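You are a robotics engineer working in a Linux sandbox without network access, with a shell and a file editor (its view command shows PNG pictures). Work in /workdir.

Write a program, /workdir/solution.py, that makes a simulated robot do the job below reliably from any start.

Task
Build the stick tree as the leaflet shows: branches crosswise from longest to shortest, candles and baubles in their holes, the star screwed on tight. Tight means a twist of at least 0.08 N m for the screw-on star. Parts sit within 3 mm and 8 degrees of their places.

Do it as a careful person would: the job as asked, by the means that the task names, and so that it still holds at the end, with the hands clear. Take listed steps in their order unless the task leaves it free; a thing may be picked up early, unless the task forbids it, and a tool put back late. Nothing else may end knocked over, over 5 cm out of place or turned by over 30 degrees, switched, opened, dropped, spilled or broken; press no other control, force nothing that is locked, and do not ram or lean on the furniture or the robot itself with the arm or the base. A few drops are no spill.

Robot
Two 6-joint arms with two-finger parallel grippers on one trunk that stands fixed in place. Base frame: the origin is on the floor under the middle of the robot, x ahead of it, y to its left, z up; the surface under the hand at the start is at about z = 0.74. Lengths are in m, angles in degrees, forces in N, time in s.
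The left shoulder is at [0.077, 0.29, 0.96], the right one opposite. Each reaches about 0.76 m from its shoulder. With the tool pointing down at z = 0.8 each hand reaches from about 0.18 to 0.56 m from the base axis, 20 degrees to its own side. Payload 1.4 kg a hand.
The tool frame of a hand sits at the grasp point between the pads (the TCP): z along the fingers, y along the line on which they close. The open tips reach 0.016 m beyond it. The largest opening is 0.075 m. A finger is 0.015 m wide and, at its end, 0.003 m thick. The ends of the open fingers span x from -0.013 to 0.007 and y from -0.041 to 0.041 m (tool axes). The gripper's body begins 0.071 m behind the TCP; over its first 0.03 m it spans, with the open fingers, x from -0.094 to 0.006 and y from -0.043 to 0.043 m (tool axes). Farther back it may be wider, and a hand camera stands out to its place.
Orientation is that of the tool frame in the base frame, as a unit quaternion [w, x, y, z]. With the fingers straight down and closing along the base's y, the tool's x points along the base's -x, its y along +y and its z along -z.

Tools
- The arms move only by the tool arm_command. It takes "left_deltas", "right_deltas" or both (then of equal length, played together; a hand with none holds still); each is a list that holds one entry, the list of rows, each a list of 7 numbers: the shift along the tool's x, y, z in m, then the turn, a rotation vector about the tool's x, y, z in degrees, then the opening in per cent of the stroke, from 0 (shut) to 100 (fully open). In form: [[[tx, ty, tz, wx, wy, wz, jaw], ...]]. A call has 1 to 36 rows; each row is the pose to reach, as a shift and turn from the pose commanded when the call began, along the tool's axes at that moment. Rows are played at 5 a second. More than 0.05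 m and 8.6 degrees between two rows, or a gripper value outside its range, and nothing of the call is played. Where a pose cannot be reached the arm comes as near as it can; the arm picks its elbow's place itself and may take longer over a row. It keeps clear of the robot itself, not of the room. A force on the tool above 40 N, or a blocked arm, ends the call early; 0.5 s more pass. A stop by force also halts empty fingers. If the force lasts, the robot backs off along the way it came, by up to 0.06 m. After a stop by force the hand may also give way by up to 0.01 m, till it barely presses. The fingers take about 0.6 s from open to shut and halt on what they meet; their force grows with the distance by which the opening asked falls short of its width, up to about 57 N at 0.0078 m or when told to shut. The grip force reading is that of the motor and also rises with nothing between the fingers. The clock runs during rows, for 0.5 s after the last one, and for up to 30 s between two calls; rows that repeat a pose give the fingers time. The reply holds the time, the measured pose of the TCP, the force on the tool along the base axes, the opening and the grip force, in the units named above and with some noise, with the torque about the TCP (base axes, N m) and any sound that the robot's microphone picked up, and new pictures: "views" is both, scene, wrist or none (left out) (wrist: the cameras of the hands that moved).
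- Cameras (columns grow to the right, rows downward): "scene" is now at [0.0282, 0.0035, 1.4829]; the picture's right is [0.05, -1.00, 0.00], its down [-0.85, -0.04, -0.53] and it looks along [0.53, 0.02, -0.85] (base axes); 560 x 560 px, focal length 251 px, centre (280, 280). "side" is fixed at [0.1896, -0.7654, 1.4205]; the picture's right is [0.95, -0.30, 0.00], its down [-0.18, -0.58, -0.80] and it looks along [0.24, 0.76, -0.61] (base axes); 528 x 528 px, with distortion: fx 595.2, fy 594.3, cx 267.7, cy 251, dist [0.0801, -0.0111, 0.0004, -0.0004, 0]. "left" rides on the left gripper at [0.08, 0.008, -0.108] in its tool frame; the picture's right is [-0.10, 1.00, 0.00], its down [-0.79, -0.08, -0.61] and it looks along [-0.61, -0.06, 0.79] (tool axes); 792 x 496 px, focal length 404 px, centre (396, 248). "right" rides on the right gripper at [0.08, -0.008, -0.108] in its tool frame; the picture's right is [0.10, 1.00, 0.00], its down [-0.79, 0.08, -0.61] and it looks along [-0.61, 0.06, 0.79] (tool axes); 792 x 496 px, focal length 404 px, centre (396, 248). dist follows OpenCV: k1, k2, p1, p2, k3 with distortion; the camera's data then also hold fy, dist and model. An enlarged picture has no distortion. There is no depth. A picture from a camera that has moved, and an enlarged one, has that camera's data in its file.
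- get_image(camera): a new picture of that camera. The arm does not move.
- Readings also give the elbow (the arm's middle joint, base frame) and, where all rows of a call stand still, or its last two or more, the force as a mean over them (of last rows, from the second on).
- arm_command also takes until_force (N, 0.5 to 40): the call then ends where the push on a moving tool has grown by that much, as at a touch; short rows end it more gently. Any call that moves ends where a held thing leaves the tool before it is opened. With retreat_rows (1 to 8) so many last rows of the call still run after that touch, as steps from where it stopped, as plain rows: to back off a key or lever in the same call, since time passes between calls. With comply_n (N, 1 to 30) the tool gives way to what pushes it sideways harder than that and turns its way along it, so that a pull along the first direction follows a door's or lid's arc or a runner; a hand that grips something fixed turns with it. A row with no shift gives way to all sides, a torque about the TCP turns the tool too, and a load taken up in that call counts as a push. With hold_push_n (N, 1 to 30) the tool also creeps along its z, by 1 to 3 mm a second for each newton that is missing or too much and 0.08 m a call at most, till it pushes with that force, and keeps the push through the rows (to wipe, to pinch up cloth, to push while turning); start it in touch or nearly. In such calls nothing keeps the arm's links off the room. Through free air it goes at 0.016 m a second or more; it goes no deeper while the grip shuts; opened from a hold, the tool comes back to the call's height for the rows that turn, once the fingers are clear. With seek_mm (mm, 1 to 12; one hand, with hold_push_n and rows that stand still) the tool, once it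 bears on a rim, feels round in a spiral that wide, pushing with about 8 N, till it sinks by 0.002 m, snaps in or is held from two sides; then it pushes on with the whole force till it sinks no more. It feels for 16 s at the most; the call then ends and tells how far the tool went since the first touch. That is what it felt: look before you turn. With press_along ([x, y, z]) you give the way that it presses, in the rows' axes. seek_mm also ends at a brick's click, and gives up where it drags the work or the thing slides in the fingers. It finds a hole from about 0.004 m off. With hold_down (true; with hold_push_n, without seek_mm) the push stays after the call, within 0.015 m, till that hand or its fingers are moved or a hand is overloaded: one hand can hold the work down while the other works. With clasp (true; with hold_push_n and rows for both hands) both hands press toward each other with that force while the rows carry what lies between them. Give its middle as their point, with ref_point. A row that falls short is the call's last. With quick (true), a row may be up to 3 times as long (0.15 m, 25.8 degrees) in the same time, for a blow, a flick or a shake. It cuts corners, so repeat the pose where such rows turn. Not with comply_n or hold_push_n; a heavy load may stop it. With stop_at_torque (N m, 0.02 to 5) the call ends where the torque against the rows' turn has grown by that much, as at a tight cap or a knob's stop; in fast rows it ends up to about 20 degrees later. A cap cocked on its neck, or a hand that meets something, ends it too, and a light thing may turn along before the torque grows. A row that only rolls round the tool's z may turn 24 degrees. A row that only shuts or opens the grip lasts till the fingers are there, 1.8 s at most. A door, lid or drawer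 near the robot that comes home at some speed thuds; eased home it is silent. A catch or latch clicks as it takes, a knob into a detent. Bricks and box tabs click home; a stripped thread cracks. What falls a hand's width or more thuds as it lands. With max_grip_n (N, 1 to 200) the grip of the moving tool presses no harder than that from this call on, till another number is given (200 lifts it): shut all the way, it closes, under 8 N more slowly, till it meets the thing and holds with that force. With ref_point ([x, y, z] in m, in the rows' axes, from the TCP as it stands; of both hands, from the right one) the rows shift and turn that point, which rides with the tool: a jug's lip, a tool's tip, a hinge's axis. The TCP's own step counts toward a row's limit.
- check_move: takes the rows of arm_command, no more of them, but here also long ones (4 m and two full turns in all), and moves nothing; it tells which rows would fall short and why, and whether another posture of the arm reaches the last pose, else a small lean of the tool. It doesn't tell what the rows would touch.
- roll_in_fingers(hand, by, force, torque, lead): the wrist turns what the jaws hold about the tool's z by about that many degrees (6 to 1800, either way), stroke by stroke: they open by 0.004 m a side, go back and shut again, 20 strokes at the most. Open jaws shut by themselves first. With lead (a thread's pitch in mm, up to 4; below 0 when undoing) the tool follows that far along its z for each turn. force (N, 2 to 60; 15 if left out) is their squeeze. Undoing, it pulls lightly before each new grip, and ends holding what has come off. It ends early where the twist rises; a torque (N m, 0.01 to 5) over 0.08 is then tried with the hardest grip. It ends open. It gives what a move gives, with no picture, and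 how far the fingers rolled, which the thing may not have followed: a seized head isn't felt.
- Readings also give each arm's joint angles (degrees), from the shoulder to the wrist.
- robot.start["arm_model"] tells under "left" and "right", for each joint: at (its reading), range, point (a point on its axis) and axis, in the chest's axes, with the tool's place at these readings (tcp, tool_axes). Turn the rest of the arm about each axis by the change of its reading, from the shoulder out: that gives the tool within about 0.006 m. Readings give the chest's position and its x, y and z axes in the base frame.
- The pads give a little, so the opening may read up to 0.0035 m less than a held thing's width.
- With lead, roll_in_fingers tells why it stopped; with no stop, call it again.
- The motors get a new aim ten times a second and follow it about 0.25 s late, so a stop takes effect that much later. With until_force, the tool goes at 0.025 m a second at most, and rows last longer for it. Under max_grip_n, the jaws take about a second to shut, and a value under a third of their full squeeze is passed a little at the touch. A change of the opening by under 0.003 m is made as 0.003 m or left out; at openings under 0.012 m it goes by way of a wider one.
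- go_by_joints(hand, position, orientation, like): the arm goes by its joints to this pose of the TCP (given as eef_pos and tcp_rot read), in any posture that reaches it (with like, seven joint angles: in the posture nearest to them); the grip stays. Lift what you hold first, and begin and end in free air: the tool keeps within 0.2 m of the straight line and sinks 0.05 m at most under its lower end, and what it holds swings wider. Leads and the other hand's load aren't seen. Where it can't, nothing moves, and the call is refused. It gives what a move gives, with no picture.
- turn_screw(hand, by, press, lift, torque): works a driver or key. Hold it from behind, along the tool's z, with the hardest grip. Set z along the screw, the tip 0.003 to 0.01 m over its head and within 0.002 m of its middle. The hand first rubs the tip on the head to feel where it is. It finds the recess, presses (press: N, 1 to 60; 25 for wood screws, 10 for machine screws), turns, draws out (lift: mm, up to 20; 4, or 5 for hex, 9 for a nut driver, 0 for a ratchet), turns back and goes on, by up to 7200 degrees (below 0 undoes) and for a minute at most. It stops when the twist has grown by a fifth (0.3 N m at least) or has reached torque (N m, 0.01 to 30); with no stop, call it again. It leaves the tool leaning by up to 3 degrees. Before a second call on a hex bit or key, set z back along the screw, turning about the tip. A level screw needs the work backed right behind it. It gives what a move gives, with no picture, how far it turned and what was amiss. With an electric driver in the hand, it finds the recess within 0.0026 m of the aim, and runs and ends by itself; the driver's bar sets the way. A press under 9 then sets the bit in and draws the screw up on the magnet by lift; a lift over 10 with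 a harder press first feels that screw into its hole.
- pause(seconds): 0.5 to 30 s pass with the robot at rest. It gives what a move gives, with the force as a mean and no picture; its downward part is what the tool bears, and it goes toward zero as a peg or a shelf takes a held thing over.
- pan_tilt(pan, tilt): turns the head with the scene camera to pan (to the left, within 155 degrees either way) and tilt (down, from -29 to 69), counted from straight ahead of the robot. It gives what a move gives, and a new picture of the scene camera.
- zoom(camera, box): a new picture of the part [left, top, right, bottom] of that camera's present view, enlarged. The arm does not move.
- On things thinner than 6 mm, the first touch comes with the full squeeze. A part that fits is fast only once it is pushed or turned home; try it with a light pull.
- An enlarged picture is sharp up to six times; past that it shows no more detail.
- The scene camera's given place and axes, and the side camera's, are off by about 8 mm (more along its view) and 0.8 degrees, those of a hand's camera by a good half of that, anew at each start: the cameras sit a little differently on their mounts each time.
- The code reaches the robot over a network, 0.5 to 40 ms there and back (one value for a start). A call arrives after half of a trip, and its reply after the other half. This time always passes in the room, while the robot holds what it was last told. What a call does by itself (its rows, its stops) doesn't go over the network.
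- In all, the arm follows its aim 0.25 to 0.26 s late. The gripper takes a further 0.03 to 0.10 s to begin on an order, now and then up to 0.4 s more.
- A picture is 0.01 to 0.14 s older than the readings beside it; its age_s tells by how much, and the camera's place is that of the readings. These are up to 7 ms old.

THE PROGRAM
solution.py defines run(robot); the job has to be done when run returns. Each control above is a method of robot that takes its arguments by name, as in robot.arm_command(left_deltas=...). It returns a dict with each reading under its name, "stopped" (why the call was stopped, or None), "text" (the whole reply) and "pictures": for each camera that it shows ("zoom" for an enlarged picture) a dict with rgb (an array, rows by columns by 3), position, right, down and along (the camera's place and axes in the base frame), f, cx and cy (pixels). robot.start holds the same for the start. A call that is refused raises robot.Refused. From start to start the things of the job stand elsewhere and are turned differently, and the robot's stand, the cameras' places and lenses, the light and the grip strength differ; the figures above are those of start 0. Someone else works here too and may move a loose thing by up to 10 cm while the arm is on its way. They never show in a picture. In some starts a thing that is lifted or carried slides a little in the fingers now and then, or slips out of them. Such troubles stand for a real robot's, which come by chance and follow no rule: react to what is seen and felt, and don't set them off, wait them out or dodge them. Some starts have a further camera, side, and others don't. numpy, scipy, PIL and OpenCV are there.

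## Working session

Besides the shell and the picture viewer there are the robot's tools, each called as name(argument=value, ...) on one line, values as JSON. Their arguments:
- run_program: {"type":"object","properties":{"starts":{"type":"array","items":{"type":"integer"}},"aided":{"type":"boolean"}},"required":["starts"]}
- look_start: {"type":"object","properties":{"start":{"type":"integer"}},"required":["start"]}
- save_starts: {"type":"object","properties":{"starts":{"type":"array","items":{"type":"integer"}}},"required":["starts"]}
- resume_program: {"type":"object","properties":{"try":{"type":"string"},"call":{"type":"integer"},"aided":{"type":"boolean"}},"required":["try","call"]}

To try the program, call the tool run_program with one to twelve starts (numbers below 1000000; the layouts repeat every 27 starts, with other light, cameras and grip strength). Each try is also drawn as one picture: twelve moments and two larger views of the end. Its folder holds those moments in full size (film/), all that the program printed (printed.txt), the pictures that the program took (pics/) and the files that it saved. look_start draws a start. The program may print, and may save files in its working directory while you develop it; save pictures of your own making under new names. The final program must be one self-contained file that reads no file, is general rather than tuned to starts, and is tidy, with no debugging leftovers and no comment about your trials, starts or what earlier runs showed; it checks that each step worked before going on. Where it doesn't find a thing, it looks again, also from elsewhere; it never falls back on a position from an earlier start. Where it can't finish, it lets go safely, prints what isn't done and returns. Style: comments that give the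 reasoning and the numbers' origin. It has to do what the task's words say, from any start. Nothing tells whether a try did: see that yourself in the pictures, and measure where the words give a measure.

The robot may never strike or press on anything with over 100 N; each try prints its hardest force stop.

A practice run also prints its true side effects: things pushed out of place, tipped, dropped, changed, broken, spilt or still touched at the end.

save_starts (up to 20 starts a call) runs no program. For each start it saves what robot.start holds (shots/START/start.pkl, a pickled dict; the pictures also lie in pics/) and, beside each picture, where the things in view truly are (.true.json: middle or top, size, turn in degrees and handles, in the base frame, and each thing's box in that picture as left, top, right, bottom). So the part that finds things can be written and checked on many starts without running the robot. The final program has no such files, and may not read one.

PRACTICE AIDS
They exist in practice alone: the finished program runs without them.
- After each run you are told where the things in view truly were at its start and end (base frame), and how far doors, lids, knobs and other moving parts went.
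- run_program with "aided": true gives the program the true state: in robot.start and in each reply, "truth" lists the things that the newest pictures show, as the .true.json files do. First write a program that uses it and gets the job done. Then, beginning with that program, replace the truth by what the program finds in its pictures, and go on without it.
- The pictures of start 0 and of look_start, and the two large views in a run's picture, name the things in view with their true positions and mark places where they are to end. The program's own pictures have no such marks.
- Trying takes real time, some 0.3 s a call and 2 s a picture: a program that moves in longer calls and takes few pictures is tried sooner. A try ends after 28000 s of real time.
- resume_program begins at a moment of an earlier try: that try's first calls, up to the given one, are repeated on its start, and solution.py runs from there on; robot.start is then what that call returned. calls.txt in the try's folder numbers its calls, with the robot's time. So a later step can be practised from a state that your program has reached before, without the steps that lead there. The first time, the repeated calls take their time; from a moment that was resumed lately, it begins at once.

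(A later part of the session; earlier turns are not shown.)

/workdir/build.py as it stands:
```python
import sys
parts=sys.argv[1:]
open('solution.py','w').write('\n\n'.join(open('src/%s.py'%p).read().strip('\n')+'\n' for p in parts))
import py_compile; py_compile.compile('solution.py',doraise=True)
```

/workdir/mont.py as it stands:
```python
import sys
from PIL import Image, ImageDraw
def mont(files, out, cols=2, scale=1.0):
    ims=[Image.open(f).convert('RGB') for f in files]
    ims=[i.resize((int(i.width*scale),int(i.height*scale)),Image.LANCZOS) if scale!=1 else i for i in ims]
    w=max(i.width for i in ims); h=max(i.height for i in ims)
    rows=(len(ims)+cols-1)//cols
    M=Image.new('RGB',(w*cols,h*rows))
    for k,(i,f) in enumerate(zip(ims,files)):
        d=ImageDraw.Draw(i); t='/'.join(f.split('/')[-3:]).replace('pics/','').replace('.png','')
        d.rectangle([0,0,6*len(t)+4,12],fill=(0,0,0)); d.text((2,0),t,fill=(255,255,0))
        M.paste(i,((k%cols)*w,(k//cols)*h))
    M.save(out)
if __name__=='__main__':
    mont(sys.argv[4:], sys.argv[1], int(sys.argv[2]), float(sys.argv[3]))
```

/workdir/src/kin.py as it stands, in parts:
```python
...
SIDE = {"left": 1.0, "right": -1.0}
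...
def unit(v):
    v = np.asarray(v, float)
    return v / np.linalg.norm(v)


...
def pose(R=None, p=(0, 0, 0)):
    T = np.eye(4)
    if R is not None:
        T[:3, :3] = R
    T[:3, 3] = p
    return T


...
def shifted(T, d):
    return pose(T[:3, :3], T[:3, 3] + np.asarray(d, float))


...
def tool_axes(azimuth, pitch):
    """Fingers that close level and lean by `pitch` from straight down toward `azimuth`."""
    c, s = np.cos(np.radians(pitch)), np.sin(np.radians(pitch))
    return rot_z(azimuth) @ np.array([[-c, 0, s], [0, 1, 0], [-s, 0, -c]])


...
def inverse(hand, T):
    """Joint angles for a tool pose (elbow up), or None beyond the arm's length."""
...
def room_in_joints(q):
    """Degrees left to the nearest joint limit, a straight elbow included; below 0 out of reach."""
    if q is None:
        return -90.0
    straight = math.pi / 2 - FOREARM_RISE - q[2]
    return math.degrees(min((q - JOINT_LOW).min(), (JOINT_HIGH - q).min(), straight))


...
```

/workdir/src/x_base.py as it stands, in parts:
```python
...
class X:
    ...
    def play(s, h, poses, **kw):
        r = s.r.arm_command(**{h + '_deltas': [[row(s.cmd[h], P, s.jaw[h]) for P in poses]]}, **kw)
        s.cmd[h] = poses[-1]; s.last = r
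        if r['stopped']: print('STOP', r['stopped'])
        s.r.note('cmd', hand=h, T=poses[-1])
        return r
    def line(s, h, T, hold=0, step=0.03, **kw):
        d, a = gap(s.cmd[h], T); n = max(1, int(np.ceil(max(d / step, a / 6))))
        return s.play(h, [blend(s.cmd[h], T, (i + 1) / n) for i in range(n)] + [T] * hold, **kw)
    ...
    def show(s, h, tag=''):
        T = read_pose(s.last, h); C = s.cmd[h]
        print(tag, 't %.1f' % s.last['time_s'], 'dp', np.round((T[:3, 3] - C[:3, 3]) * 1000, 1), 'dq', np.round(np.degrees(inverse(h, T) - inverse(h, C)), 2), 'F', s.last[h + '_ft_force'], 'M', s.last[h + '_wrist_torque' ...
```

run_program(starts=[0])

```text
start 0: the program ran to its end; ended at 85 s after 104 calls; force stops 0; side effects: none; picture: runs/004_start0/film.png
truly, at the start (base frame, m): square trunk rod middle [0.574, 0.075, 0.855], turned -90.0 degrees; tree branch middle [0.449, 0.262, 0.759], turned -90.0 degrees; tree branch middle [0.509, -0.262, 0.759], turned -90.0 degrees; tree branch middle [0.394, -0.296, 0.759], turned 101.0 degrees; tree branch middle [0.505, 0.351, 0.759], turned -88.0 degrees; tree branch middle [0.308, 0.357, 0.759], turned -131.0 degrees; tree branch middle [0.41, -0.091, 0.759], turned 5.0 degrees; tree branch middle [0.3, -0.312, 0.759], turned -50.0 degrees; tree branch middle [0.282, -0.012, 0.759], turned -54.0 degrees; wooden candle middle [0.572, 0.165, 0.783], turned -90.0 degrees; wooden candle middle [0.572, -0.165, 0.783], turned -90.0 degrees; wooden candle middle [0.572, 0.22, 0.783], turned -90.0 degrees; wooden candle middle [0.572, -0.22, 0.783], turned -90.0 degrees; wooden bauble middle [0.593, -0.043, 0.764], turned -40.0 degrees; wooden bauble middle [0.603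, -0.222, 0.755], turned 79.0 degrees; wooden bauble middle [0.4, 0.227, 0.764], turned 155.0 degrees
truly, at the end (base frame, m): square trunk rod middle [0.574, 0.075, 0.855], turned -90.0 degrees; tree branch middle [0.449, 0.262, 0.759], turned -90.0 degrees; tree branch middle [0.509, -0.262, 0.759], turned -90.0 degrees; tree branch middle [0.394, -0.296, 0.759], turned 101.0 degrees; tree branch middle [0.505, 0.351, 0.759], turned -88.0 degrees; tree branch middle [0.308, 0.357, 0.759], turned -131.0 degrees; tree branch middle [0.41, -0.091, 0.759], turned 5.0 degrees; tree branch middle [0.3, -0.312, 0.759], turned -50.0 degrees; tree branch middle [0.282, -0.012, 0.759], turned -54.0 degrees; wooden candle middle [0.572, 0.165, 0.783], turned -90.0 degrees; wooden candle middle [0.572, -0.165, 0.783], turned -90.0 degrees; wooden candle middle [0.572, 0.22, 0.783], turned -90.0 degrees; wooden candle middle [0.572, -0.22, 0.783], turned -90.0 degrees; wooden bauble middle [0.593, -0.043, 0.764], turned -40.0 degrees; wooden bauble middle [0.603, -0.222, 0.755], turned 79.0 degrees; wooden bauble middle [0.471, -0.366, 0.764], turned -106.0 degrees
01, -0.03]
ax2 5 t 71.5 dp [-1.9 -1.  -3.3] dq [-0.05  0.01 -0.76 -0.68 -0.54 -0.02] F [-2.4, 1.8, -0.9] M [-0.1, 0.0, -0.03]
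ax2 6 t 72.2 dp [-2.5 -0.1 -4.2] dq [-0.02 -0.05 -1.06 -0.77 -0.5  -0.05] F [-1.9, 1.4, -0.4] M [-0.06, 0.02, -0.05]
ax2 5 t 72.9 dp [-2.7  0.  -3.2] dq [-0.01 -0.03 -0.81 -0.43 -0.55 -0.05] F [-2.0, 1.9, -1.1] M [-0.05, -0.01, 0.01]
ax2 4 t 73.7 dp [-2.7  0.1 -2.2] dq [ 0.   -0.09 -0.67 -0.24 -0.55 -0.06] F [-1.4, 1.3, -0.5] M [-0.03, -0.03, 0.01]
ax2 3 t 74.4 dp [-2.6  0.1 -1.3] dq [ 0.02 -0.11 -0.5  -0.05 -0.54  0.03] F [-1.8, 1.9, -1.2] M [-0.05, 0.03, -0.02]
ax2 2 t 75.1 dp [-2.5  0.1 -0.4] dq [ 0.   -0.24 -0.51 -0.03 -0.49  0.04] F [-0.9, 1.2, -0.7] M [-0.03, 0.03, 0.0]
ax2 1 t 75.8 dp [-2.7 -0.1  0.7] dq [-0.04 -0.29 -0.34  0.19 -0.49 -0.03] F [0.1, -0.3, 0.8] M [0.0, 0.04, -0.02]
ax2 0 t 76.5 dp [-2.8 -0.3  1.7] dq [-0.07 -0.32 -0.17  0.4  -0.49 -0.  ] F [0.3, 0.1, 1.3] M [-0.01, 0.05, -0.01]
ax2 -1 t 77.2 dp [-2.9 -0.4  2.6] dq [-0.08 -0.37 -0.04  0.58 -0.49  0.01] F [1.3, 0.1, 0.6] M [0.0, 0.04, -0.01]
ax2 -2 t 77.9 dp [-1.3 -1.3  3.5] dq [-0.05 -0.22  0.42  0.63 -0.49 -0.02] F [1.7, -0.4, 0.7] M [0.02, 0.05, 0.0]
ax2 -3 t 78.6 dp [-0.4 -1.3  4.3] dq [ 0.02 -0.36  0.37  0.46 -0.49  0.01] F [-0.4, -1.3, 0.9] M [0.03, 0.03, 0.01]
ax2 -4 t 79.3 dp [ 0.4 -1.7  5.6] dq [ 0.04 -0.47  0.48  0.42 -0.49 -0.01] F [1.5, -0.6, 0.8] M [0.0, 0.07, 0.01]
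ax2 -5 t 80.0 dp [ 0.7 -2.4  6.3] dq [ 0.03 -0.4   0.77  0.59 -0.59  0.  ] F [1.4, -1.6, 1.2] M [-0.02, 0.07, 0.03]
ax2 -6 t 80.8 dp [ 1.  -2.3  6.9] dq [ 0.04 -0.49  0.75  0.56 -0.54 -0.02] F [1.2, -0.9, 1.2] M [0.01, 0.04, -0.02]
ax2 -5 t 81.5 dp [ 0.7 -2.2  5.6] dq [ 0.03 -0.5   0.42  0.25 -0.54 -0.  ] F [1.0, -0.5, 1.0] M [0.01, 0.04, -0.05]
ax2 -4 t 82.2 dp [ 0.6 -2.3  4.7] dq [ 0.01 -0.47  0.28  0.07 -0.54  0.01] F [1.6, -1.7, 0.7] M [-0.03, 0.05, 0.03]
ax2 -3 t 82.9 dp [ 0.6 -2.4  3.7] dq [ 0.   -0.4   0.15 -0.12 -0.54  0.02] F [0.3, -1.1, 0.7] M [-0.03, 0.01, -0.04]
ax2 -2 t 83.6 dp [ 0.3 -2.7  2.9] dq [-0.05 -0.38  0.01 -0.29 -0.53  0.08] F [1.8, -1.2, 1.6] M [-0.01, 0.01, -0.01]
ax2 -1 t 84.3 dp [ 0.6 -2.2  1.9] dq [ 0.02 -0.35 -0.17 -0.5  -0.54  0.  ] F [1.6, -1.4, 0.7] M [-0.02, -0.03, 0.0]
ax2 0 t 85.0 dp [ 0.5 -2.2  0.9] dq [ 0.04 -0.22 -0.18 -0.54 -0.59 -0.  ] F [-0.5, 0.6, 0.1] M [-0.03, 0.03, -0.02]
left hand would fall short: row 2 (row 2: the arm can't take that pose from this posture; short by 0.432 m and 0.0 degrees; no clear posture reaches the last pose from here)
```

```bash
cd /workdir; sed -n '1,5p;24,95p' runs/004_start0/printed.txt | cut -c1-130; ls runs/004_start0 runs/004_start0/pics | head -40
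```

```text
line t 4.8 dp [-7.8  2.3  2.9] dq [-0.01 -0.82 -0.77  1.26 -0.61  1.39] F [-4.6, 2.7, -2.3] M [0.01, 0.06, 0.02]
hold t 6.3 dp [-4.9  1.4  4.3] dq [ 0.03 -0.75 -0.31  1.07 -0.48  0.86] F [-4.4, 3.5, -1.3] M [-0.02, 0.1, 0.0]
hold t 7.8 dp [-4.9  1.4  4.3] dq [ 0.03 -0.75 -0.31  1.07 -0.48  0.86] F [-3.6, 3.7, -1.4] M [-0.01, 0.02, 0.06]
joints t 8.6 dp [ 4.3 -4.5 -6. ] dq [ 0.11 -0.05 -1.47 -2.86 -0.47  0.69] F [-1.5, 1.9, -1.6] M [-0.07, -0.02, 0.01]
time_s: 8.6
head pan, tilt: [2.7, 58.2]
joints t 9.4 dp [-5.3  2.1  9.3] dq [ 0.06 -0.86  0.66  2.4  -0.5   0.72] F [-0.7, -1.1, 0.9] M [-0.01, 0.04, 0.02]
hold t 10.9 dp [ 0.7 -2.4  8.8] dq [ 0.01 -0.82  0.62  0.57 -0.37  0.7 ] F [1.1, -1.7, 1.5] M [0.02, 0.05, 0.05]
J1 2 t 11.9 dp [-0.1 -2.7  8.3] dq [-0.05 -0.82  0.51  0.56 -0.51  0.51] F [-1.4, 0.9, 0.7] M [0.0, 0.06, 0.04]
J1 0 t 12.9 dp [ 0.9 -1.6  8.9] dq [ 0.12 -0.79  0.69  0.71 -0.45  0.48] F [-1.2, 1.1, 0.4] M [0.0, 0.03, 0.01]
J1 -2 t 13.8 dp [ 1.5 -1.4  9. ] dq [ 0.25 -0.82  0.66  0.59 -0.59  0.49] F [0.0, 1.0, 1.3] M [-0.03, 0.03, 0.02]
J1 0 t 14.7 dp [-0.4 -3.3  8.7] dq [-0.13 -0.83  0.57  0.58 -0.54  0.38] F [-1.1, 0.3, 1.2] M [-0.05, 0.03, 0.0]
J2 2 t 15.7 dp [ 0.  -4.1 11. ] dq [-0.21 -1.25  0.42  0.44 -0.44  0.51] F [-1.0, -0.1, 0.0] M [-0.02, 0.0, 0.06]
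J2 0 t 16.6 dp [-2.4 -1.7 -3.7] dq [-0.15  0.75  0.41  0.43 -0.45  0.45] F [0.0, 0.5, -0.4] M [-0.01, 0.0, 0.02]
J2 -2 t 17.6 dp [-3.3 -1.3 -8.6] dq [-0.16  1.54  0.63  0.68 -0.49  0.42] F [2.3, -3.0, -0.3] M [-0.01, 0.06, 0.03]
J2 0 t 18.5 dp [-1.1 -2.9  5.3] dq [-0.16 -0.46  0.42  0.47 -0.49  0.42] F [0.4, -0.5, 0.3] M [0.01, 0.04, -0.01]
J3 2 t 19.4 dp [-4.3 -0.3  1.8] dq [-0.17 -0.42 -0.29  0.58 -0.41  0.48] F [-4.1, 3.5, -0.6] M [-0.06, 0.07, 0.02]
J3 0 t 20.3 dp [ 2.5 -5.6  8.9] dq [-0.18 -0.4   1.35  0.47 -0.42  0.52] F [1.2, -0.5, 1.6] M [-0.02, 0.03, 0.03]
J3 -2 t 21.3 dp [ 2.1 -5.5  7.5] dq [-0.19 -0.44  1.03  0.24 -0.45  0.49] F [0.5, -1.2, 1.6] M [-0.03, 0.03, 0.01]
J3 0 t 22.2 dp [-5.6  0.8 -0.4] dq [-0.14 -0.41 -0.82  0.37 -0.45  0.44] F [-3.4, 1.2, -0.8] M [-0.04, 0.02, -0.01]
J4 2 t 23.2 dp [-2.1 -1.8 -0.3] dq [-0.15 -0.42 -0.78 -0.6  -0.44  0.43] F [-2.0, 0.7, -1.1] M [-0.04, -0.03, 0.03]
J4 0 t 24.1 dp [-7.8  2.5 -0.5] dq [-0.14 -0.56 -1.09  0.74 -0.46  0.45] F [-3.1, 2.0, -1.0] M [0.03, 0.08, 0.04]
J4 -2 t 25.0 dp [-7.5  2.3 -0.7] dq [-0.17 -0.42 -0.82  0.93 -0.35  0.46] F [-3.2, 2.4, 0.1] M [0.04, 0.03, 0.01]
J4 0 t 26.1 dp [-0.1 -3.3 -0.4] dq [-0.12 -0.51 -0.97 -1.39 -0.48  0.48] F [-0.8, 0.2, -0.2] M [-0.06, -0.04, -0.01]
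J5 2 t 27.1 dp [-2.8 -3.2 -0.3] dq [-0.12 -0.45 -0.81 -0.69 -1.05  0.42] F [-1.6, 0.8, -0.7] M [-0.03, 0.01, 0.04]
J5 0 t 28.1 dp [ 0.   1.3 -0.6] dq [-0.15 -0.46 -0.91 -0.7   0.84  0.4 ] F [-1.1, 0.4, -0.5] M [-0.01, -0.05, 0.05]
J5 -2 t 29.2 dp [-0.1  1.5 -0.7] dq [-0.17 -0.45 -0.87 -0.61  0.94  0.42] F [-2.5, 0.6, -0.5] M [0.0, -0.06, -0.01]
J5 0 t 30.1 dp [-3.5 -2.  -0.4] dq [-0.14 -0.45 -0.87 -0.48 -0.8   0.45] F [-2.9, 2.8, -1.0] M [-0.07, 0.0, 0.0]
J6 2 t 31.0 dp [-2.8 -0.9  0.5] dq [-0.15 -0.44 -0.66 -0.28 -0.69 -1.  ] F [-3.4, 3.6, -1.0] M [-0.01, -0.02, -0.02]
J6 0 t 31.9 dp [-2.7 -2.4  1. ] dq [-0.17 -0.48 -0.59 -0.31 -0.55  0.9 ] F [-1.8, 1.5, -0.9] M [-0.05, 0.04, 0.05]
J6 -2 t 32.9 dp [-2.5 -2.4  1. ] dq [-0.1  -0.41 -0.48 -0.24 -0.69  0.99] F [-1.4, 1.4, -0.6] M [-0.07, 0.01, 0.02]
J6 0 t 33.8 dp [-2.3 -0.9  0.8] dq [-0.12 -0.5  -0.67 -0.35 -0.6  -0.76] F [-3.3, 2.1, -0.8] M [-0.01, 0.02, -0.03]
ax0 1 t 34.5 dp [-3.3 -1.1  0.8] dq [-0.2  -0.68 -0.98 -0.47 -0.56 -0.46] F [-3.4, 2.2, -0.9] M [-0.02, 0.01, -0.03]
ax0 2 t 35.3 dp [-4.3 -0.9  0.7] dq [-0.26 -0.91 -1.39 -0.65 -0.55 -0.4 ] F [-3.1, 2.2, -0.9] M [-0.03, 0.01, -0.03]
ax0 3 t 36.0 dp [-3.7 -1.9  2.1] dq [-0.31 -0.98 -1.19 -0.63 -0.54 -0.25] F [-4.7, 2.6, -1.5] M [-0.03, -0.02, -0.05]
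ax0 4 t 36.7 dp [-2.6 -2.2  4.5] dq [-0.25 -1.36 -1.3  -0.87 -0.55 -0.31] F [-4.5, 3.0, -0.6] M [-0.02, -0.04, -0.04]
ax0 5 t 37.4 dp [-3.8 -2.   4.6] dq [-0.34 -1.48 -1.47 -0.77 -0.48 -0.22] F [-5.6, 3.1, -0.6] M [-0.06, 0.0, -0.06]
ax0 6 t 38.1 dp [-3.9 -2.4  3.7] dq [-0.39 -1.4  -1.55 -0.93 -0.47 -0.18] F [-5.3, 3.2, -0.8] M [-0.06, -0.01, -0.05]
ax0 5 t 38.8 dp [-2.9 -2.4  3.7] dq [-0.31 -1.2  -1.2  -0.78 -0.49 -0.25] F [-5.1, 3.8, -0.2] M [-0.03, 0.0, -0.03]
ax0 4 t 39.5 dp [-1.9 -2.5  3.8] dq [-0.25 -0.98 -0.81 -0.61 -0.5  -0.32] F [-3.2, 2.4, -0.9] M [-0.04, -0.01, -0.03]
ax0 3 t 40.2 dp [-1.  -2.6  3.9] dq [-0.19 -0.79 -0.45 -0.45 -0.51 -0.37] F [-1.9, 2.1, 0.3] M [-0.05, -0.02, 0.0]
ax0 2 t 41.0 dp [-0.2 -2.9  3.9] dq [-0.16 -0.58 -0.1  -0.31 -0.51 -0.4 ] F [-2.2, 0.6, 0.2] M [-0.03, 0.01, -0.04]
ax0 1 t 41.7 dp [ 0.5 -3.4  4.3] dq [-0.16 -0.38  0.34 -0.07 -0.51 -0.4 ] F [0.0, 1.0, 0.2] M [-0.03, 0.03, -0.02]
ax0 0 t 42.4 dp [ 1.4 -3.7  4.4] dq [-0.12 -0.16  0.74  0.11 -0.51 -0.44] F [0.9, -0.4, 1.7] M [-0.02, 0.02, -0.03]
ax0 -1 t 43.1 dp [ 2.3 -3.7  4.4] dq [-0.05  0.02  1.04  0.23 -0.53 -0.51] F [1.5, -0.5, 1.7] M [-0.02, 0.02, -0.01]
ax0 -2 t 43.8 dp [ 2.5 -3.3  3.2] dq [ 0.    0.32  1.28  0.41 -0.54 -0.56] F [2.1, -1.2, 0.9] M [-0.03, 0.03, -0.09]
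ax0 -3 t 44.5 dp [ 1.  -1.4  0.9] dq [ 0.15  0.42  0.91  0.5  -0.7  -0.56] F [3.3, -2.3, -0.3] M [0.0, 0.05, -0.05]
ax0 -4 t 45.2 dp [ 0.9 -0.8  0.1] dq [ 0.14  0.58  0.99  0.64 -0.56 -0.66] F [3.4, -1.5, 0.4] M [0.0, 0.0, -0.03]
ax0 -5 t 45.9 dp [-1.1  0.7 -2.8] dq [ 0.16  0.74  0.58  0.68 -0.62 -0.66] F [3.5, -2.3, -0.5] M [-0.08, 0.06, -0.02]
ax0 -6 t 46.6 dp [-0.6  0.8 -3.7] dq [ 0.23  0.97  0.76  0.73 -0.68 -0.72] F [3.6, -2.8, 0.1] M [0.01, 0.08, -0.04]
ax0 -5 t 47.3 dp [-2.1  1.1 -4.2] dq [ 0.13  0.81  0.38  0.66 -0.61 -0.51] F [2.7, -1.5, 0.7] M [0.02, 0.02, -0.05]
ax0 -4 t 48.1 dp [-3.   1.4 -4.3] dq [ 0.09  0.59 -0.01  0.49 -0.6  -0.47] F [1.6, -1.1, -0.5] M [0.02, 0.06, -0.04]
ax0 -3 t 48.8 dp [-3.7  1.7 -4.7] dq [ 0.07  0.43 -0.38  0.29 -0.6  -0.45] F [1.0, -0.7, -0.8] M [0.04, 0.06, -0.09]
ax0 -2 t 49.5 dp [-4.6  1.9 -4.8] dq [ 0.03  0.22 -0.76  0.13 -0.58 -0.3 ] F [-0.9, 1.9, -1.3] M [-0.04, 0.01, -0.06]
ax0 -1 t 50.2 dp [-5.7  1.7 -4.8] dq [-0.09  0.04 -1.07  0.   -0.57 -0.3 ] F [-2.3, 2.0, -1.0] M [-0.05, 0.02, -0.03]
ax0 0 t 50.9 dp [-4.8  1.3 -3. ] dq [-0.06 -0.2  -1.05 -0.1  -0.5  -0.11] F [-3.1, 1.8, -0.1] M [-0.01, 0.02, -0.02]
ax1 1 t 51.6 dp [-4.3  0.1 -2.5] dq [-0.13 -0.1  -0.77 -0.06 -0.54 -0.04] F [-2.2, 0.4, -0.1] M [-0.01, 0.02, -0.01]
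ax1 2 t 52.3 dp [-4.1 -0.5 -2.5] dq [-0.17  0.03 -0.55  0.03 -0.53 -0.  ] F [-0.8, 0.8, -0.2] M [-0.02, 0.05, -0.02]
ax1 3 t 53.0 dp [-3.9 -1.2 -2.5] dq [-0.23  0.17 -0.3   0.14 -0.52  0.05] F [-1.6, 1.2, -1.4] M [-0.07, 0.0, 0.01]
ax1 4 t 53.7 dp [-3.9 -2.2 -2.4] dq [-0.33  0.32 -0.03  0.27 -0.51  0.15] F [0.2, -0.2, -0.6] M [-0.01, 0.02, -0.03]
ax1 5 t 54.5 dp [-3.3 -2.4 -2.6] dq [-0.3   0.47  0.18  0.33 -0.5   0.24] F [1.8, -1.4, -0.9] M [0.03, 0.05, 0.03]
ax1 6 t 55.2 dp [-2.7 -3.1 -2.4] dq [-0.31  0.68  0.59  0.53 -0.49  0.38] F [2.1, -1.3, 0.1] M [-0.06, 0.05, 0.05]
ax1 5 t 55.9 dp [-2.7 -2.  -2.4] dq [-0.2   0.52  0.31  0.41 -0.51  0.27] F [0.4, -0.1, 0.7] M [-0.02, 0.06, 0.01]
ax1 4 t 56.6 dp [-2.8 -1.1 -2.5] dq [-0.12  0.37  0.04  0.28 -0.52  0.19] F [-0.4, 0.4, 0.3] M [-0.03, 0.03, -0.01]
ax1 3 t 57.3 dp [-3.  -0.5 -2.5] dq [-0.07  0.24 -0.18  0.19 -0.53  0.15] F [-1.8, 0.9, -0.9] M [-0.02, 0.02, 0.01]
ax1 2 t 58.0 dp [-3.5  0.1 -2.6] dq [-0.06  0.05 -0.53  0.02 -0.54  0.  ] F [-0.8, 0.8, 0.0] M [0.01, 0.02, -0.02]
ax1 1 t 58.7 dp [-3.6  0.4 -2.5] dq [-0.04 -0.01 -0.61 -0.   -0.55 -0.13] F [-2.4, 1.7, -1.0] M [-0.04, 0.02, 0.01]
ax1 0 t 59.4 dp [-3.8  1.3 -2.6] dq [ 0.05 -0.08 -0.75  0.02 -0.62 -0.21] F [-3.1, 2.9, -1.5] M [0.01, -0.03, -0.05]
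ax1 -1 t 60.1 dp [-3.3  1.3 -1.6] dq [ 0.07 -0.4  -1.07 -0.33 -0.57 -0.24] F [-3.0, 2.4, -1.0] M [-0.05, 0.03, -0.04]
ax1 -2 t 60.9 dp [-3.3  2.2 -1.6] dq [ 0.16 -0.54 -1.31 -0.43 -0.59 -0.33] F [-2.5, 2.4, -0.9] M [0.01, 0.0, -0.03]
ax1 -3 t 61.6 dp [-2.6  2.4 -0.9] dq [ 0.19 -0.69 -1.39 -0.58 -0.49 -0.38] F [-4.3, 4.1, -0.8] M [-0.04, 0.01, -0.02]
ax1 -4 t 62.3 dp [-2.6  3.4 -0.9] dq [ 0.29 -0.84 -1.66 -0.69 -0.51 -0.48] F [-3.3, 2.5, -1.3] M [-0.04, 0.01, -0.05]
ax1 -5 t 63.0 dp [-2.   3.2  0.1] dq [ 0.37 -0.96 -1.63 -0.76 -0.67 -0.55] F [-3.4, 3.6, -0.8] M [-0.04, 0.01, -0.06]
ax1 -6 t 63.7 dp [-2.5  3.6  0.1] dq [ 0.37 -1.13 -1.92 -0.88 -0.67 -0.55] F [-3.5, 3.9, -1.8] M [-0.02, 0.01, -0.06]
ax1 -5 t 64.4 dp [-1.   1.8  1.4] dq [ 0.29 -0.99 -1.38 -0.83 -0.6  -0.48] F [-4.3, 2.3, -0.8] M [-0.05, -0.02, -0.07]
ax1 -4 t 65.1 dp [-1.   0.8  1.5] dq [ 0.19 -0.84 -1.09 -0.69 -0.59 -0.38] F [-2.5, 2.5, -0.5] M [-0.01, -0.02, -0.03]
ax1 -3 t 65.8 dp [-1.  -0.2  1.4] dq [ 0.09 -0.68 -0.84 -0.59 -0.57 -0.28] F [-3.4, 2.5, -0.9] M [-0.01, -0.01, -0.03]
runs/004_start0:
calls.txt
film
film.png
log.pkl
pics
printed.txt
solution.py

runs/004_start0/pics:
000_left.json
000_left.png
000_right.json
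000_right.png
000_scene.json
000_scene.png
000_side.json
000_side.png
011_left.json
011_left.png
013_left.json
013_left.png
015_left.json
015_left.png
018_left.json
018_left.png
020_left.json
020_left.png
022_left.json
022_left.png
025_left.json
025_left.png
027_left.json
027_left.png
029_left.json
029_left.png
032_left.json
032_left.png
034_left.json
034_left.png
```

```bash
cd /workdir; cat > src/x2.py <<'EOF'
def look_at(x, h, eye_target, az, pitch, dist):
    R = tool_axes(az, pitch)
    cam = np.array([0.08, 0.008 * SIDE[h], -0.108]); al = unit([-0.61, -0.06 * SIDE[h], 0.79])
    p = np.array(eye_target) - R @ (cam + al * dist)
    T = pose(R, p); print('room', room_in_joints(inverse(h, T)), p)
    return T
def zoom_at(x, cam, P, size):
    pic = x.last['pictures'][cam]
    d = np.array(P) - pic['position']; z = d @ pic['along']
    u = pic['cx'] + pic['f'] * (d @ pic['right']) / z; v = pic['cy'] + pic['f'] * (d @ pic['down']) / z
    H, W = pic['rgb'].shape[:2]; a = size * W / H
    u = np.clip(u, a / 2, W - a / 2); v = np.clip(v, size / 2, H - size / 2)
    x.r.zoom(camera=cam, box=[int(u - a / 2), int(v - size / 2), int(u + a / 2), int(v + size / 2)])
def run(robot):
    x = X(robot)
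    foot = np.array([0.449, 0.0, 0.749])
    x.line('right', pose(tool_axes(0, 0), [0.26, -0.42, 1.0]))
    h = 'left'
    star = [0.565, 0.01, 0.755]
    for tgt, az, pitch, dist, zs in ((foot + [0, 0, 0.03], -20, 0, 0.25, [(foot + [0, 0, 0.04], 150), (star, 120)]),
                                 (foot + [0, 0, 0.03], -70, 10, 0.25, [(foot + [0, 0, 0.04], 150), (star, 120)]),
                                 ([0.574, 0.075, 0.93], -30, 45, 0.22, [([0.574, 0.075, 0.955], 100)]),
                                 ([0.574, 0.165, 0.79], -10, 30, 0.2, [([0.572, 0.165, 0.79], 180)]),
                                 ([0.4, 0.227, 0.77], -10, 20, 0.19, [([0.4, 0.227, 0.765], 110)]),
                                 ([0.45, 0.30, 0.77], 0, -10, 0.22, [([0.449, 0.375, 0.769], 110), ([0.449, 0.262, 0.769], 110)]),
                                 ):
        T = look_at(x, h, tgt, az, pitch, dist)
        x.line(h, shifted(x.cmd[h], [-0.03, 0, 0.03]))
        x.line(h, T, hold=2, views='both'); x.show(h)
        for P, size in zs: zoom_at(x, h, P, size)
    x.line(h, pose(tool_axes(0, 0), [0.26, 0.42, 1.0]), hold=2, views='both')
    for P in ([0.449, 0.262, 0.76], [0.509, -0.262, 0.76], [0.31, 0.357, 0.76], [0.41, -0.09, 0.76], [0.3, -0.312, 0.76],[0.282,-0.012,0.76],[0.574,0.075,0.85],[0.572,0.22,0.77],[0.572,-0.22,0.77]):
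        zoom_at(x, 'scene', P, 94)
    # the left hand's fingers, seen by the right hand
    x.line('left', pose(tool_axes(0, 20), [0.33, 0.08, 0.92]))
    x.line('right', look_at(x, 'right', [0.33, 0.08, 0.98], 90, 45, 0.32), hold=2, views='both')
    x.jaw['left'] = 0; x.play('left', [x.cmd['left']] * 4, views='both')
    x.line('left', pose(tool_axes(-90, 20), [0.33, 0.1, 0.92]), hold=2, views='both'); x.r.get_image(camera='right')
EOF
python3 build.py head kin devlog x_base x2
```

```text
(no output)
```

run_program(starts=[0])

```text
start 0: the program ran to its end; ended at 40 s after 37 calls; force stops 0; side effects: none; picture: runs/005_start0/film.png
truly, at the start (base frame, m): square trunk rod middle [0.574, 0.075, 0.855], turned -90.0 degrees; tree branch middle [0.449, 0.262, 0.759], turned -90.0 degrees; tree branch middle [0.509, -0.262, 0.759], turned -90.0 degrees; tree branch middle [0.394, -0.296, 0.759], turned 101.0 degrees; tree branch middle [0.505, 0.351, 0.759], turned -88.0 degrees; tree branch middle [0.308, 0.357, 0.759], turned -131.0 degrees; tree branch middle [0.41, -0.091, 0.759], turned 5.0 degrees; tree branch middle [0.3, -0.312, 0.759], turned -50.0 degrees; tree branch middle [0.282, -0.012, 0.759], turned -54.0 degrees; wooden candle middle [0.572, 0.165, 0.783], turned -90.0 degrees; wooden candle middle [0.572, -0.165, 0.783], turned -90.0 degrees; wooden candle middle [0.572, 0.22, 0.783], turned -90.0 degrees; wooden candle middle [0.572, -0.22, 0.783], turned -90.0 degrees; wooden bauble middle [0.593, -0.043, 0.764], turned -40.0 degrees; wooden bauble middle [0.603, -0.222, 0.755], turned 79.0 degrees; wooden bauble middle [0.4, 0.227, 0.764], turned 155.0 degrees
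truly, at the end (base frame, m): square trunk rod middle [0.574, 0.075, 0.855], turned -90.0 degrees; tree branch middle [0.449, 0.262, 0.759], turned -90.0 degrees; tree branch middle [0.509, -0.262, 0.759], turned -90.0 degrees; tree branch middle [0.394, -0.296, 0.759], turned 101.0 degrees; tree branch middle [0.505, 0.351, 0.759], turned -88.0 degrees; tree branch middle [0.308, 0.357, 0.759], turned -131.0 degrees; tree branch middle [0.41, -0.091, 0.759], turned 5.0 degrees; tree branch middle [0.3, -0.312, 0.759], turned -50.0 degrees; tree branch middle [0.282, -0.012, 0.759], turned -54.0 degrees; wooden candle middle [0.572, 0.165, 0.783], turned -90.0 degrees; wooden candle middle [0.572, -0.165, 0.783], turned -90.0 degrees; wooden candle middle [0.572, 0.22, 0.783], turned -90.0 degrees; wooden candle middle [0.572, -0.22, 0.783], turned -90.0 degrees; wooden bauble middle [0.593, -0.043, 0.764], turned -40.0 degrees; wooden bauble middle [0.603, -0.222, 0.755], turned 79.0 degrees; wooden bauble middle [0.4, 0.227, 0.764], turned 155.0 degrees
room 50.81506995616859 [0.3833 0.0314 0.8685]
 t 6.3 dp [-1.8  0.8  4.6] dq [ 0.24 -0.64 -0.13  0.6  -0.57  0.76] F [-4.6, 3.7, -1.5] M [-0.04, 0.06, 0.01]
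room 50.63975713841246 [0.4258 0.0841 0.8546]
 t 10.1 dp [-1.1  2.1 -7.6] dq [0.02 1.54 0.76 0.71 0.46 0.55] F [2.5, -2.5, 0.5] M [0.03, 0.02, 0.09]
room 12.984229056015089 [0.5031 0.1219 0.9382]
 t 13.9 dp [-0.9 -3.1 -8.9] dq [-0.31  1.62  0.97  1.02 -0.44 -0.73] F [3.6, -1.9, 0.7] M [0.06, 0.07, -0.02]
room 12.701509912698496 [0.5142 0.1796 0.8123]
 t 17.0 dp [-7.  -2.4  2.6] dq [-0.3  -0.96 -0.63  1.14 -0.77 -0.63] F [-3.9, 0.6, -0.2] M [-0.02, 0.04, -0.03]
room 9.11942229678492 [0.3532 0.2387 0.7973]
 t 20.2 dp [-0.1 -0.3 -3.7] dq [-0.32  1.44  1.03  0.82  0.58  0.46] F [2.4, -1.6, -0.8] M [0.05, 0.02, 0.04]
room 64.75559474782297 [0.408  0.3052 0.8442]
 t 23.3 dp [ 1.2 -2.2  3.9] dq [-0.31 -1.1  -0.6  -0.55  0.04  0.54] F [-4.0, -0.3, -0.2] M [0.0, -0.03, 0.04]
room 46.791509946775406 [ 0.3412 -0.1039  1.0009]
```

```bash
cd /workdir; P=runs/005_start0/pics; ls $P/*.png | xargs -n1 basename | tr '\n' ' '; python3 mont.py tmp/a.png 3 0.8 $P/003_left.png $P/004_zoom.png $P/005_zoom.png $P/008_zoom.png $P/009_zoom.png $P/012_zoom.png $P/015_zoom.png $P/018_zoom.png $P/021_zoom.png
```

```text
000_left.png 000_right.png 000_scene.png 000_side.png 003_left.png 003_scene.png 004_zoom.png 005_zoom.png 007_left.png 007_scene.png 008_zoom.png 009_zoom.png 011_left.png 011_scene.png 012_zoom.png 014_left.png 014_scene.png 015_zoom.png 017_left.png 017_scene.png 018_zoom.png 020_left.png 020_scene.png 021_zoom.png 022_zoom.png 023_left.png 023_scene.png 024_zoom.png 025_zoom.png 026_zoom.png 027_zoom.png 028_zoom.png 029_zoom.png 030_zoom.png 031_zoom.png 032_zoom.png 034_right.png 034_scene.png 035_left.png 035_scene.png 036_left.png 036_scene.png 037_right.png 
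```

View /workdir/tmp/a.png

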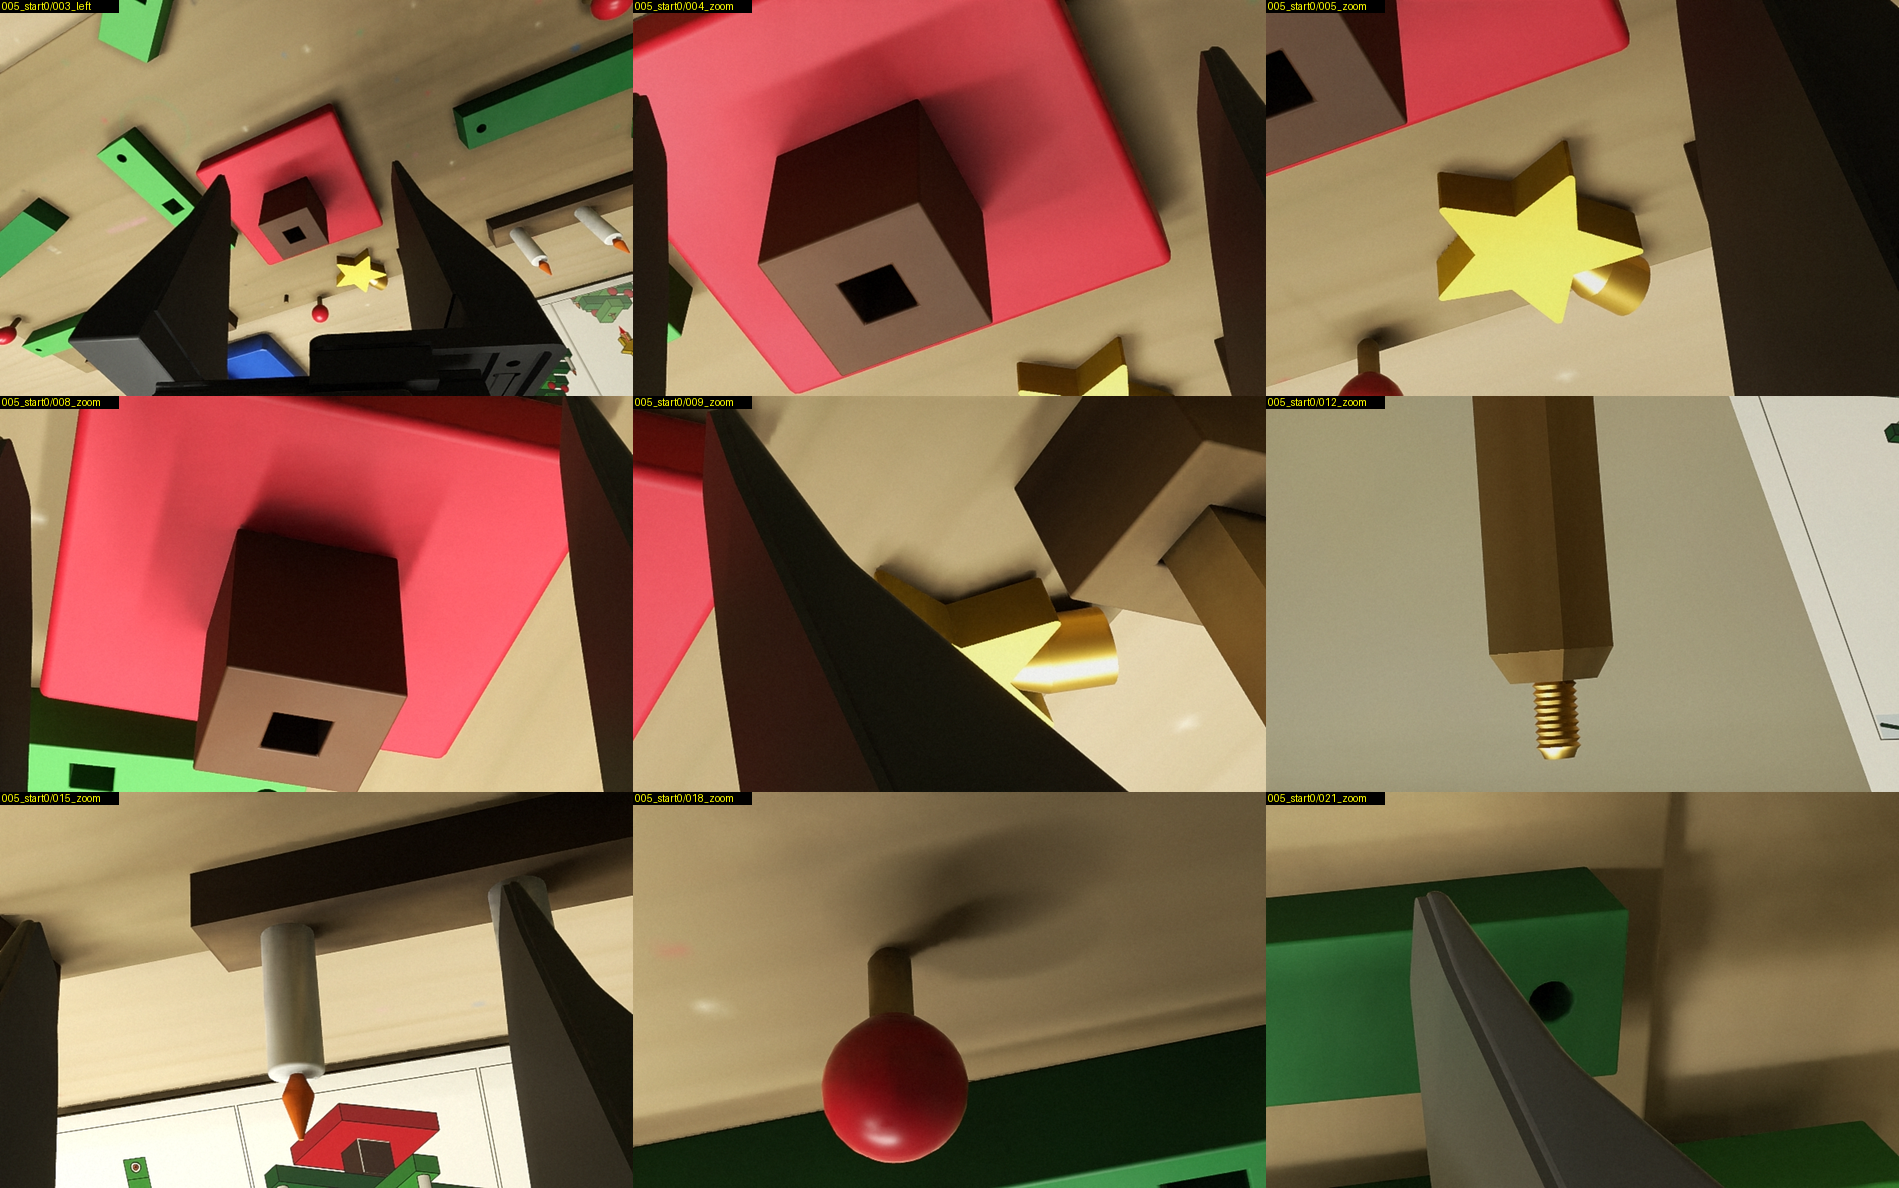

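```bash
cd /workdir; P=runs/005_start0/pics; python3 mont.py tmp/a.png 2 1 $P/034_right.png $P/037_right.png $P/035_left.png $P/035_scene.png
```

```text
(no output)
```

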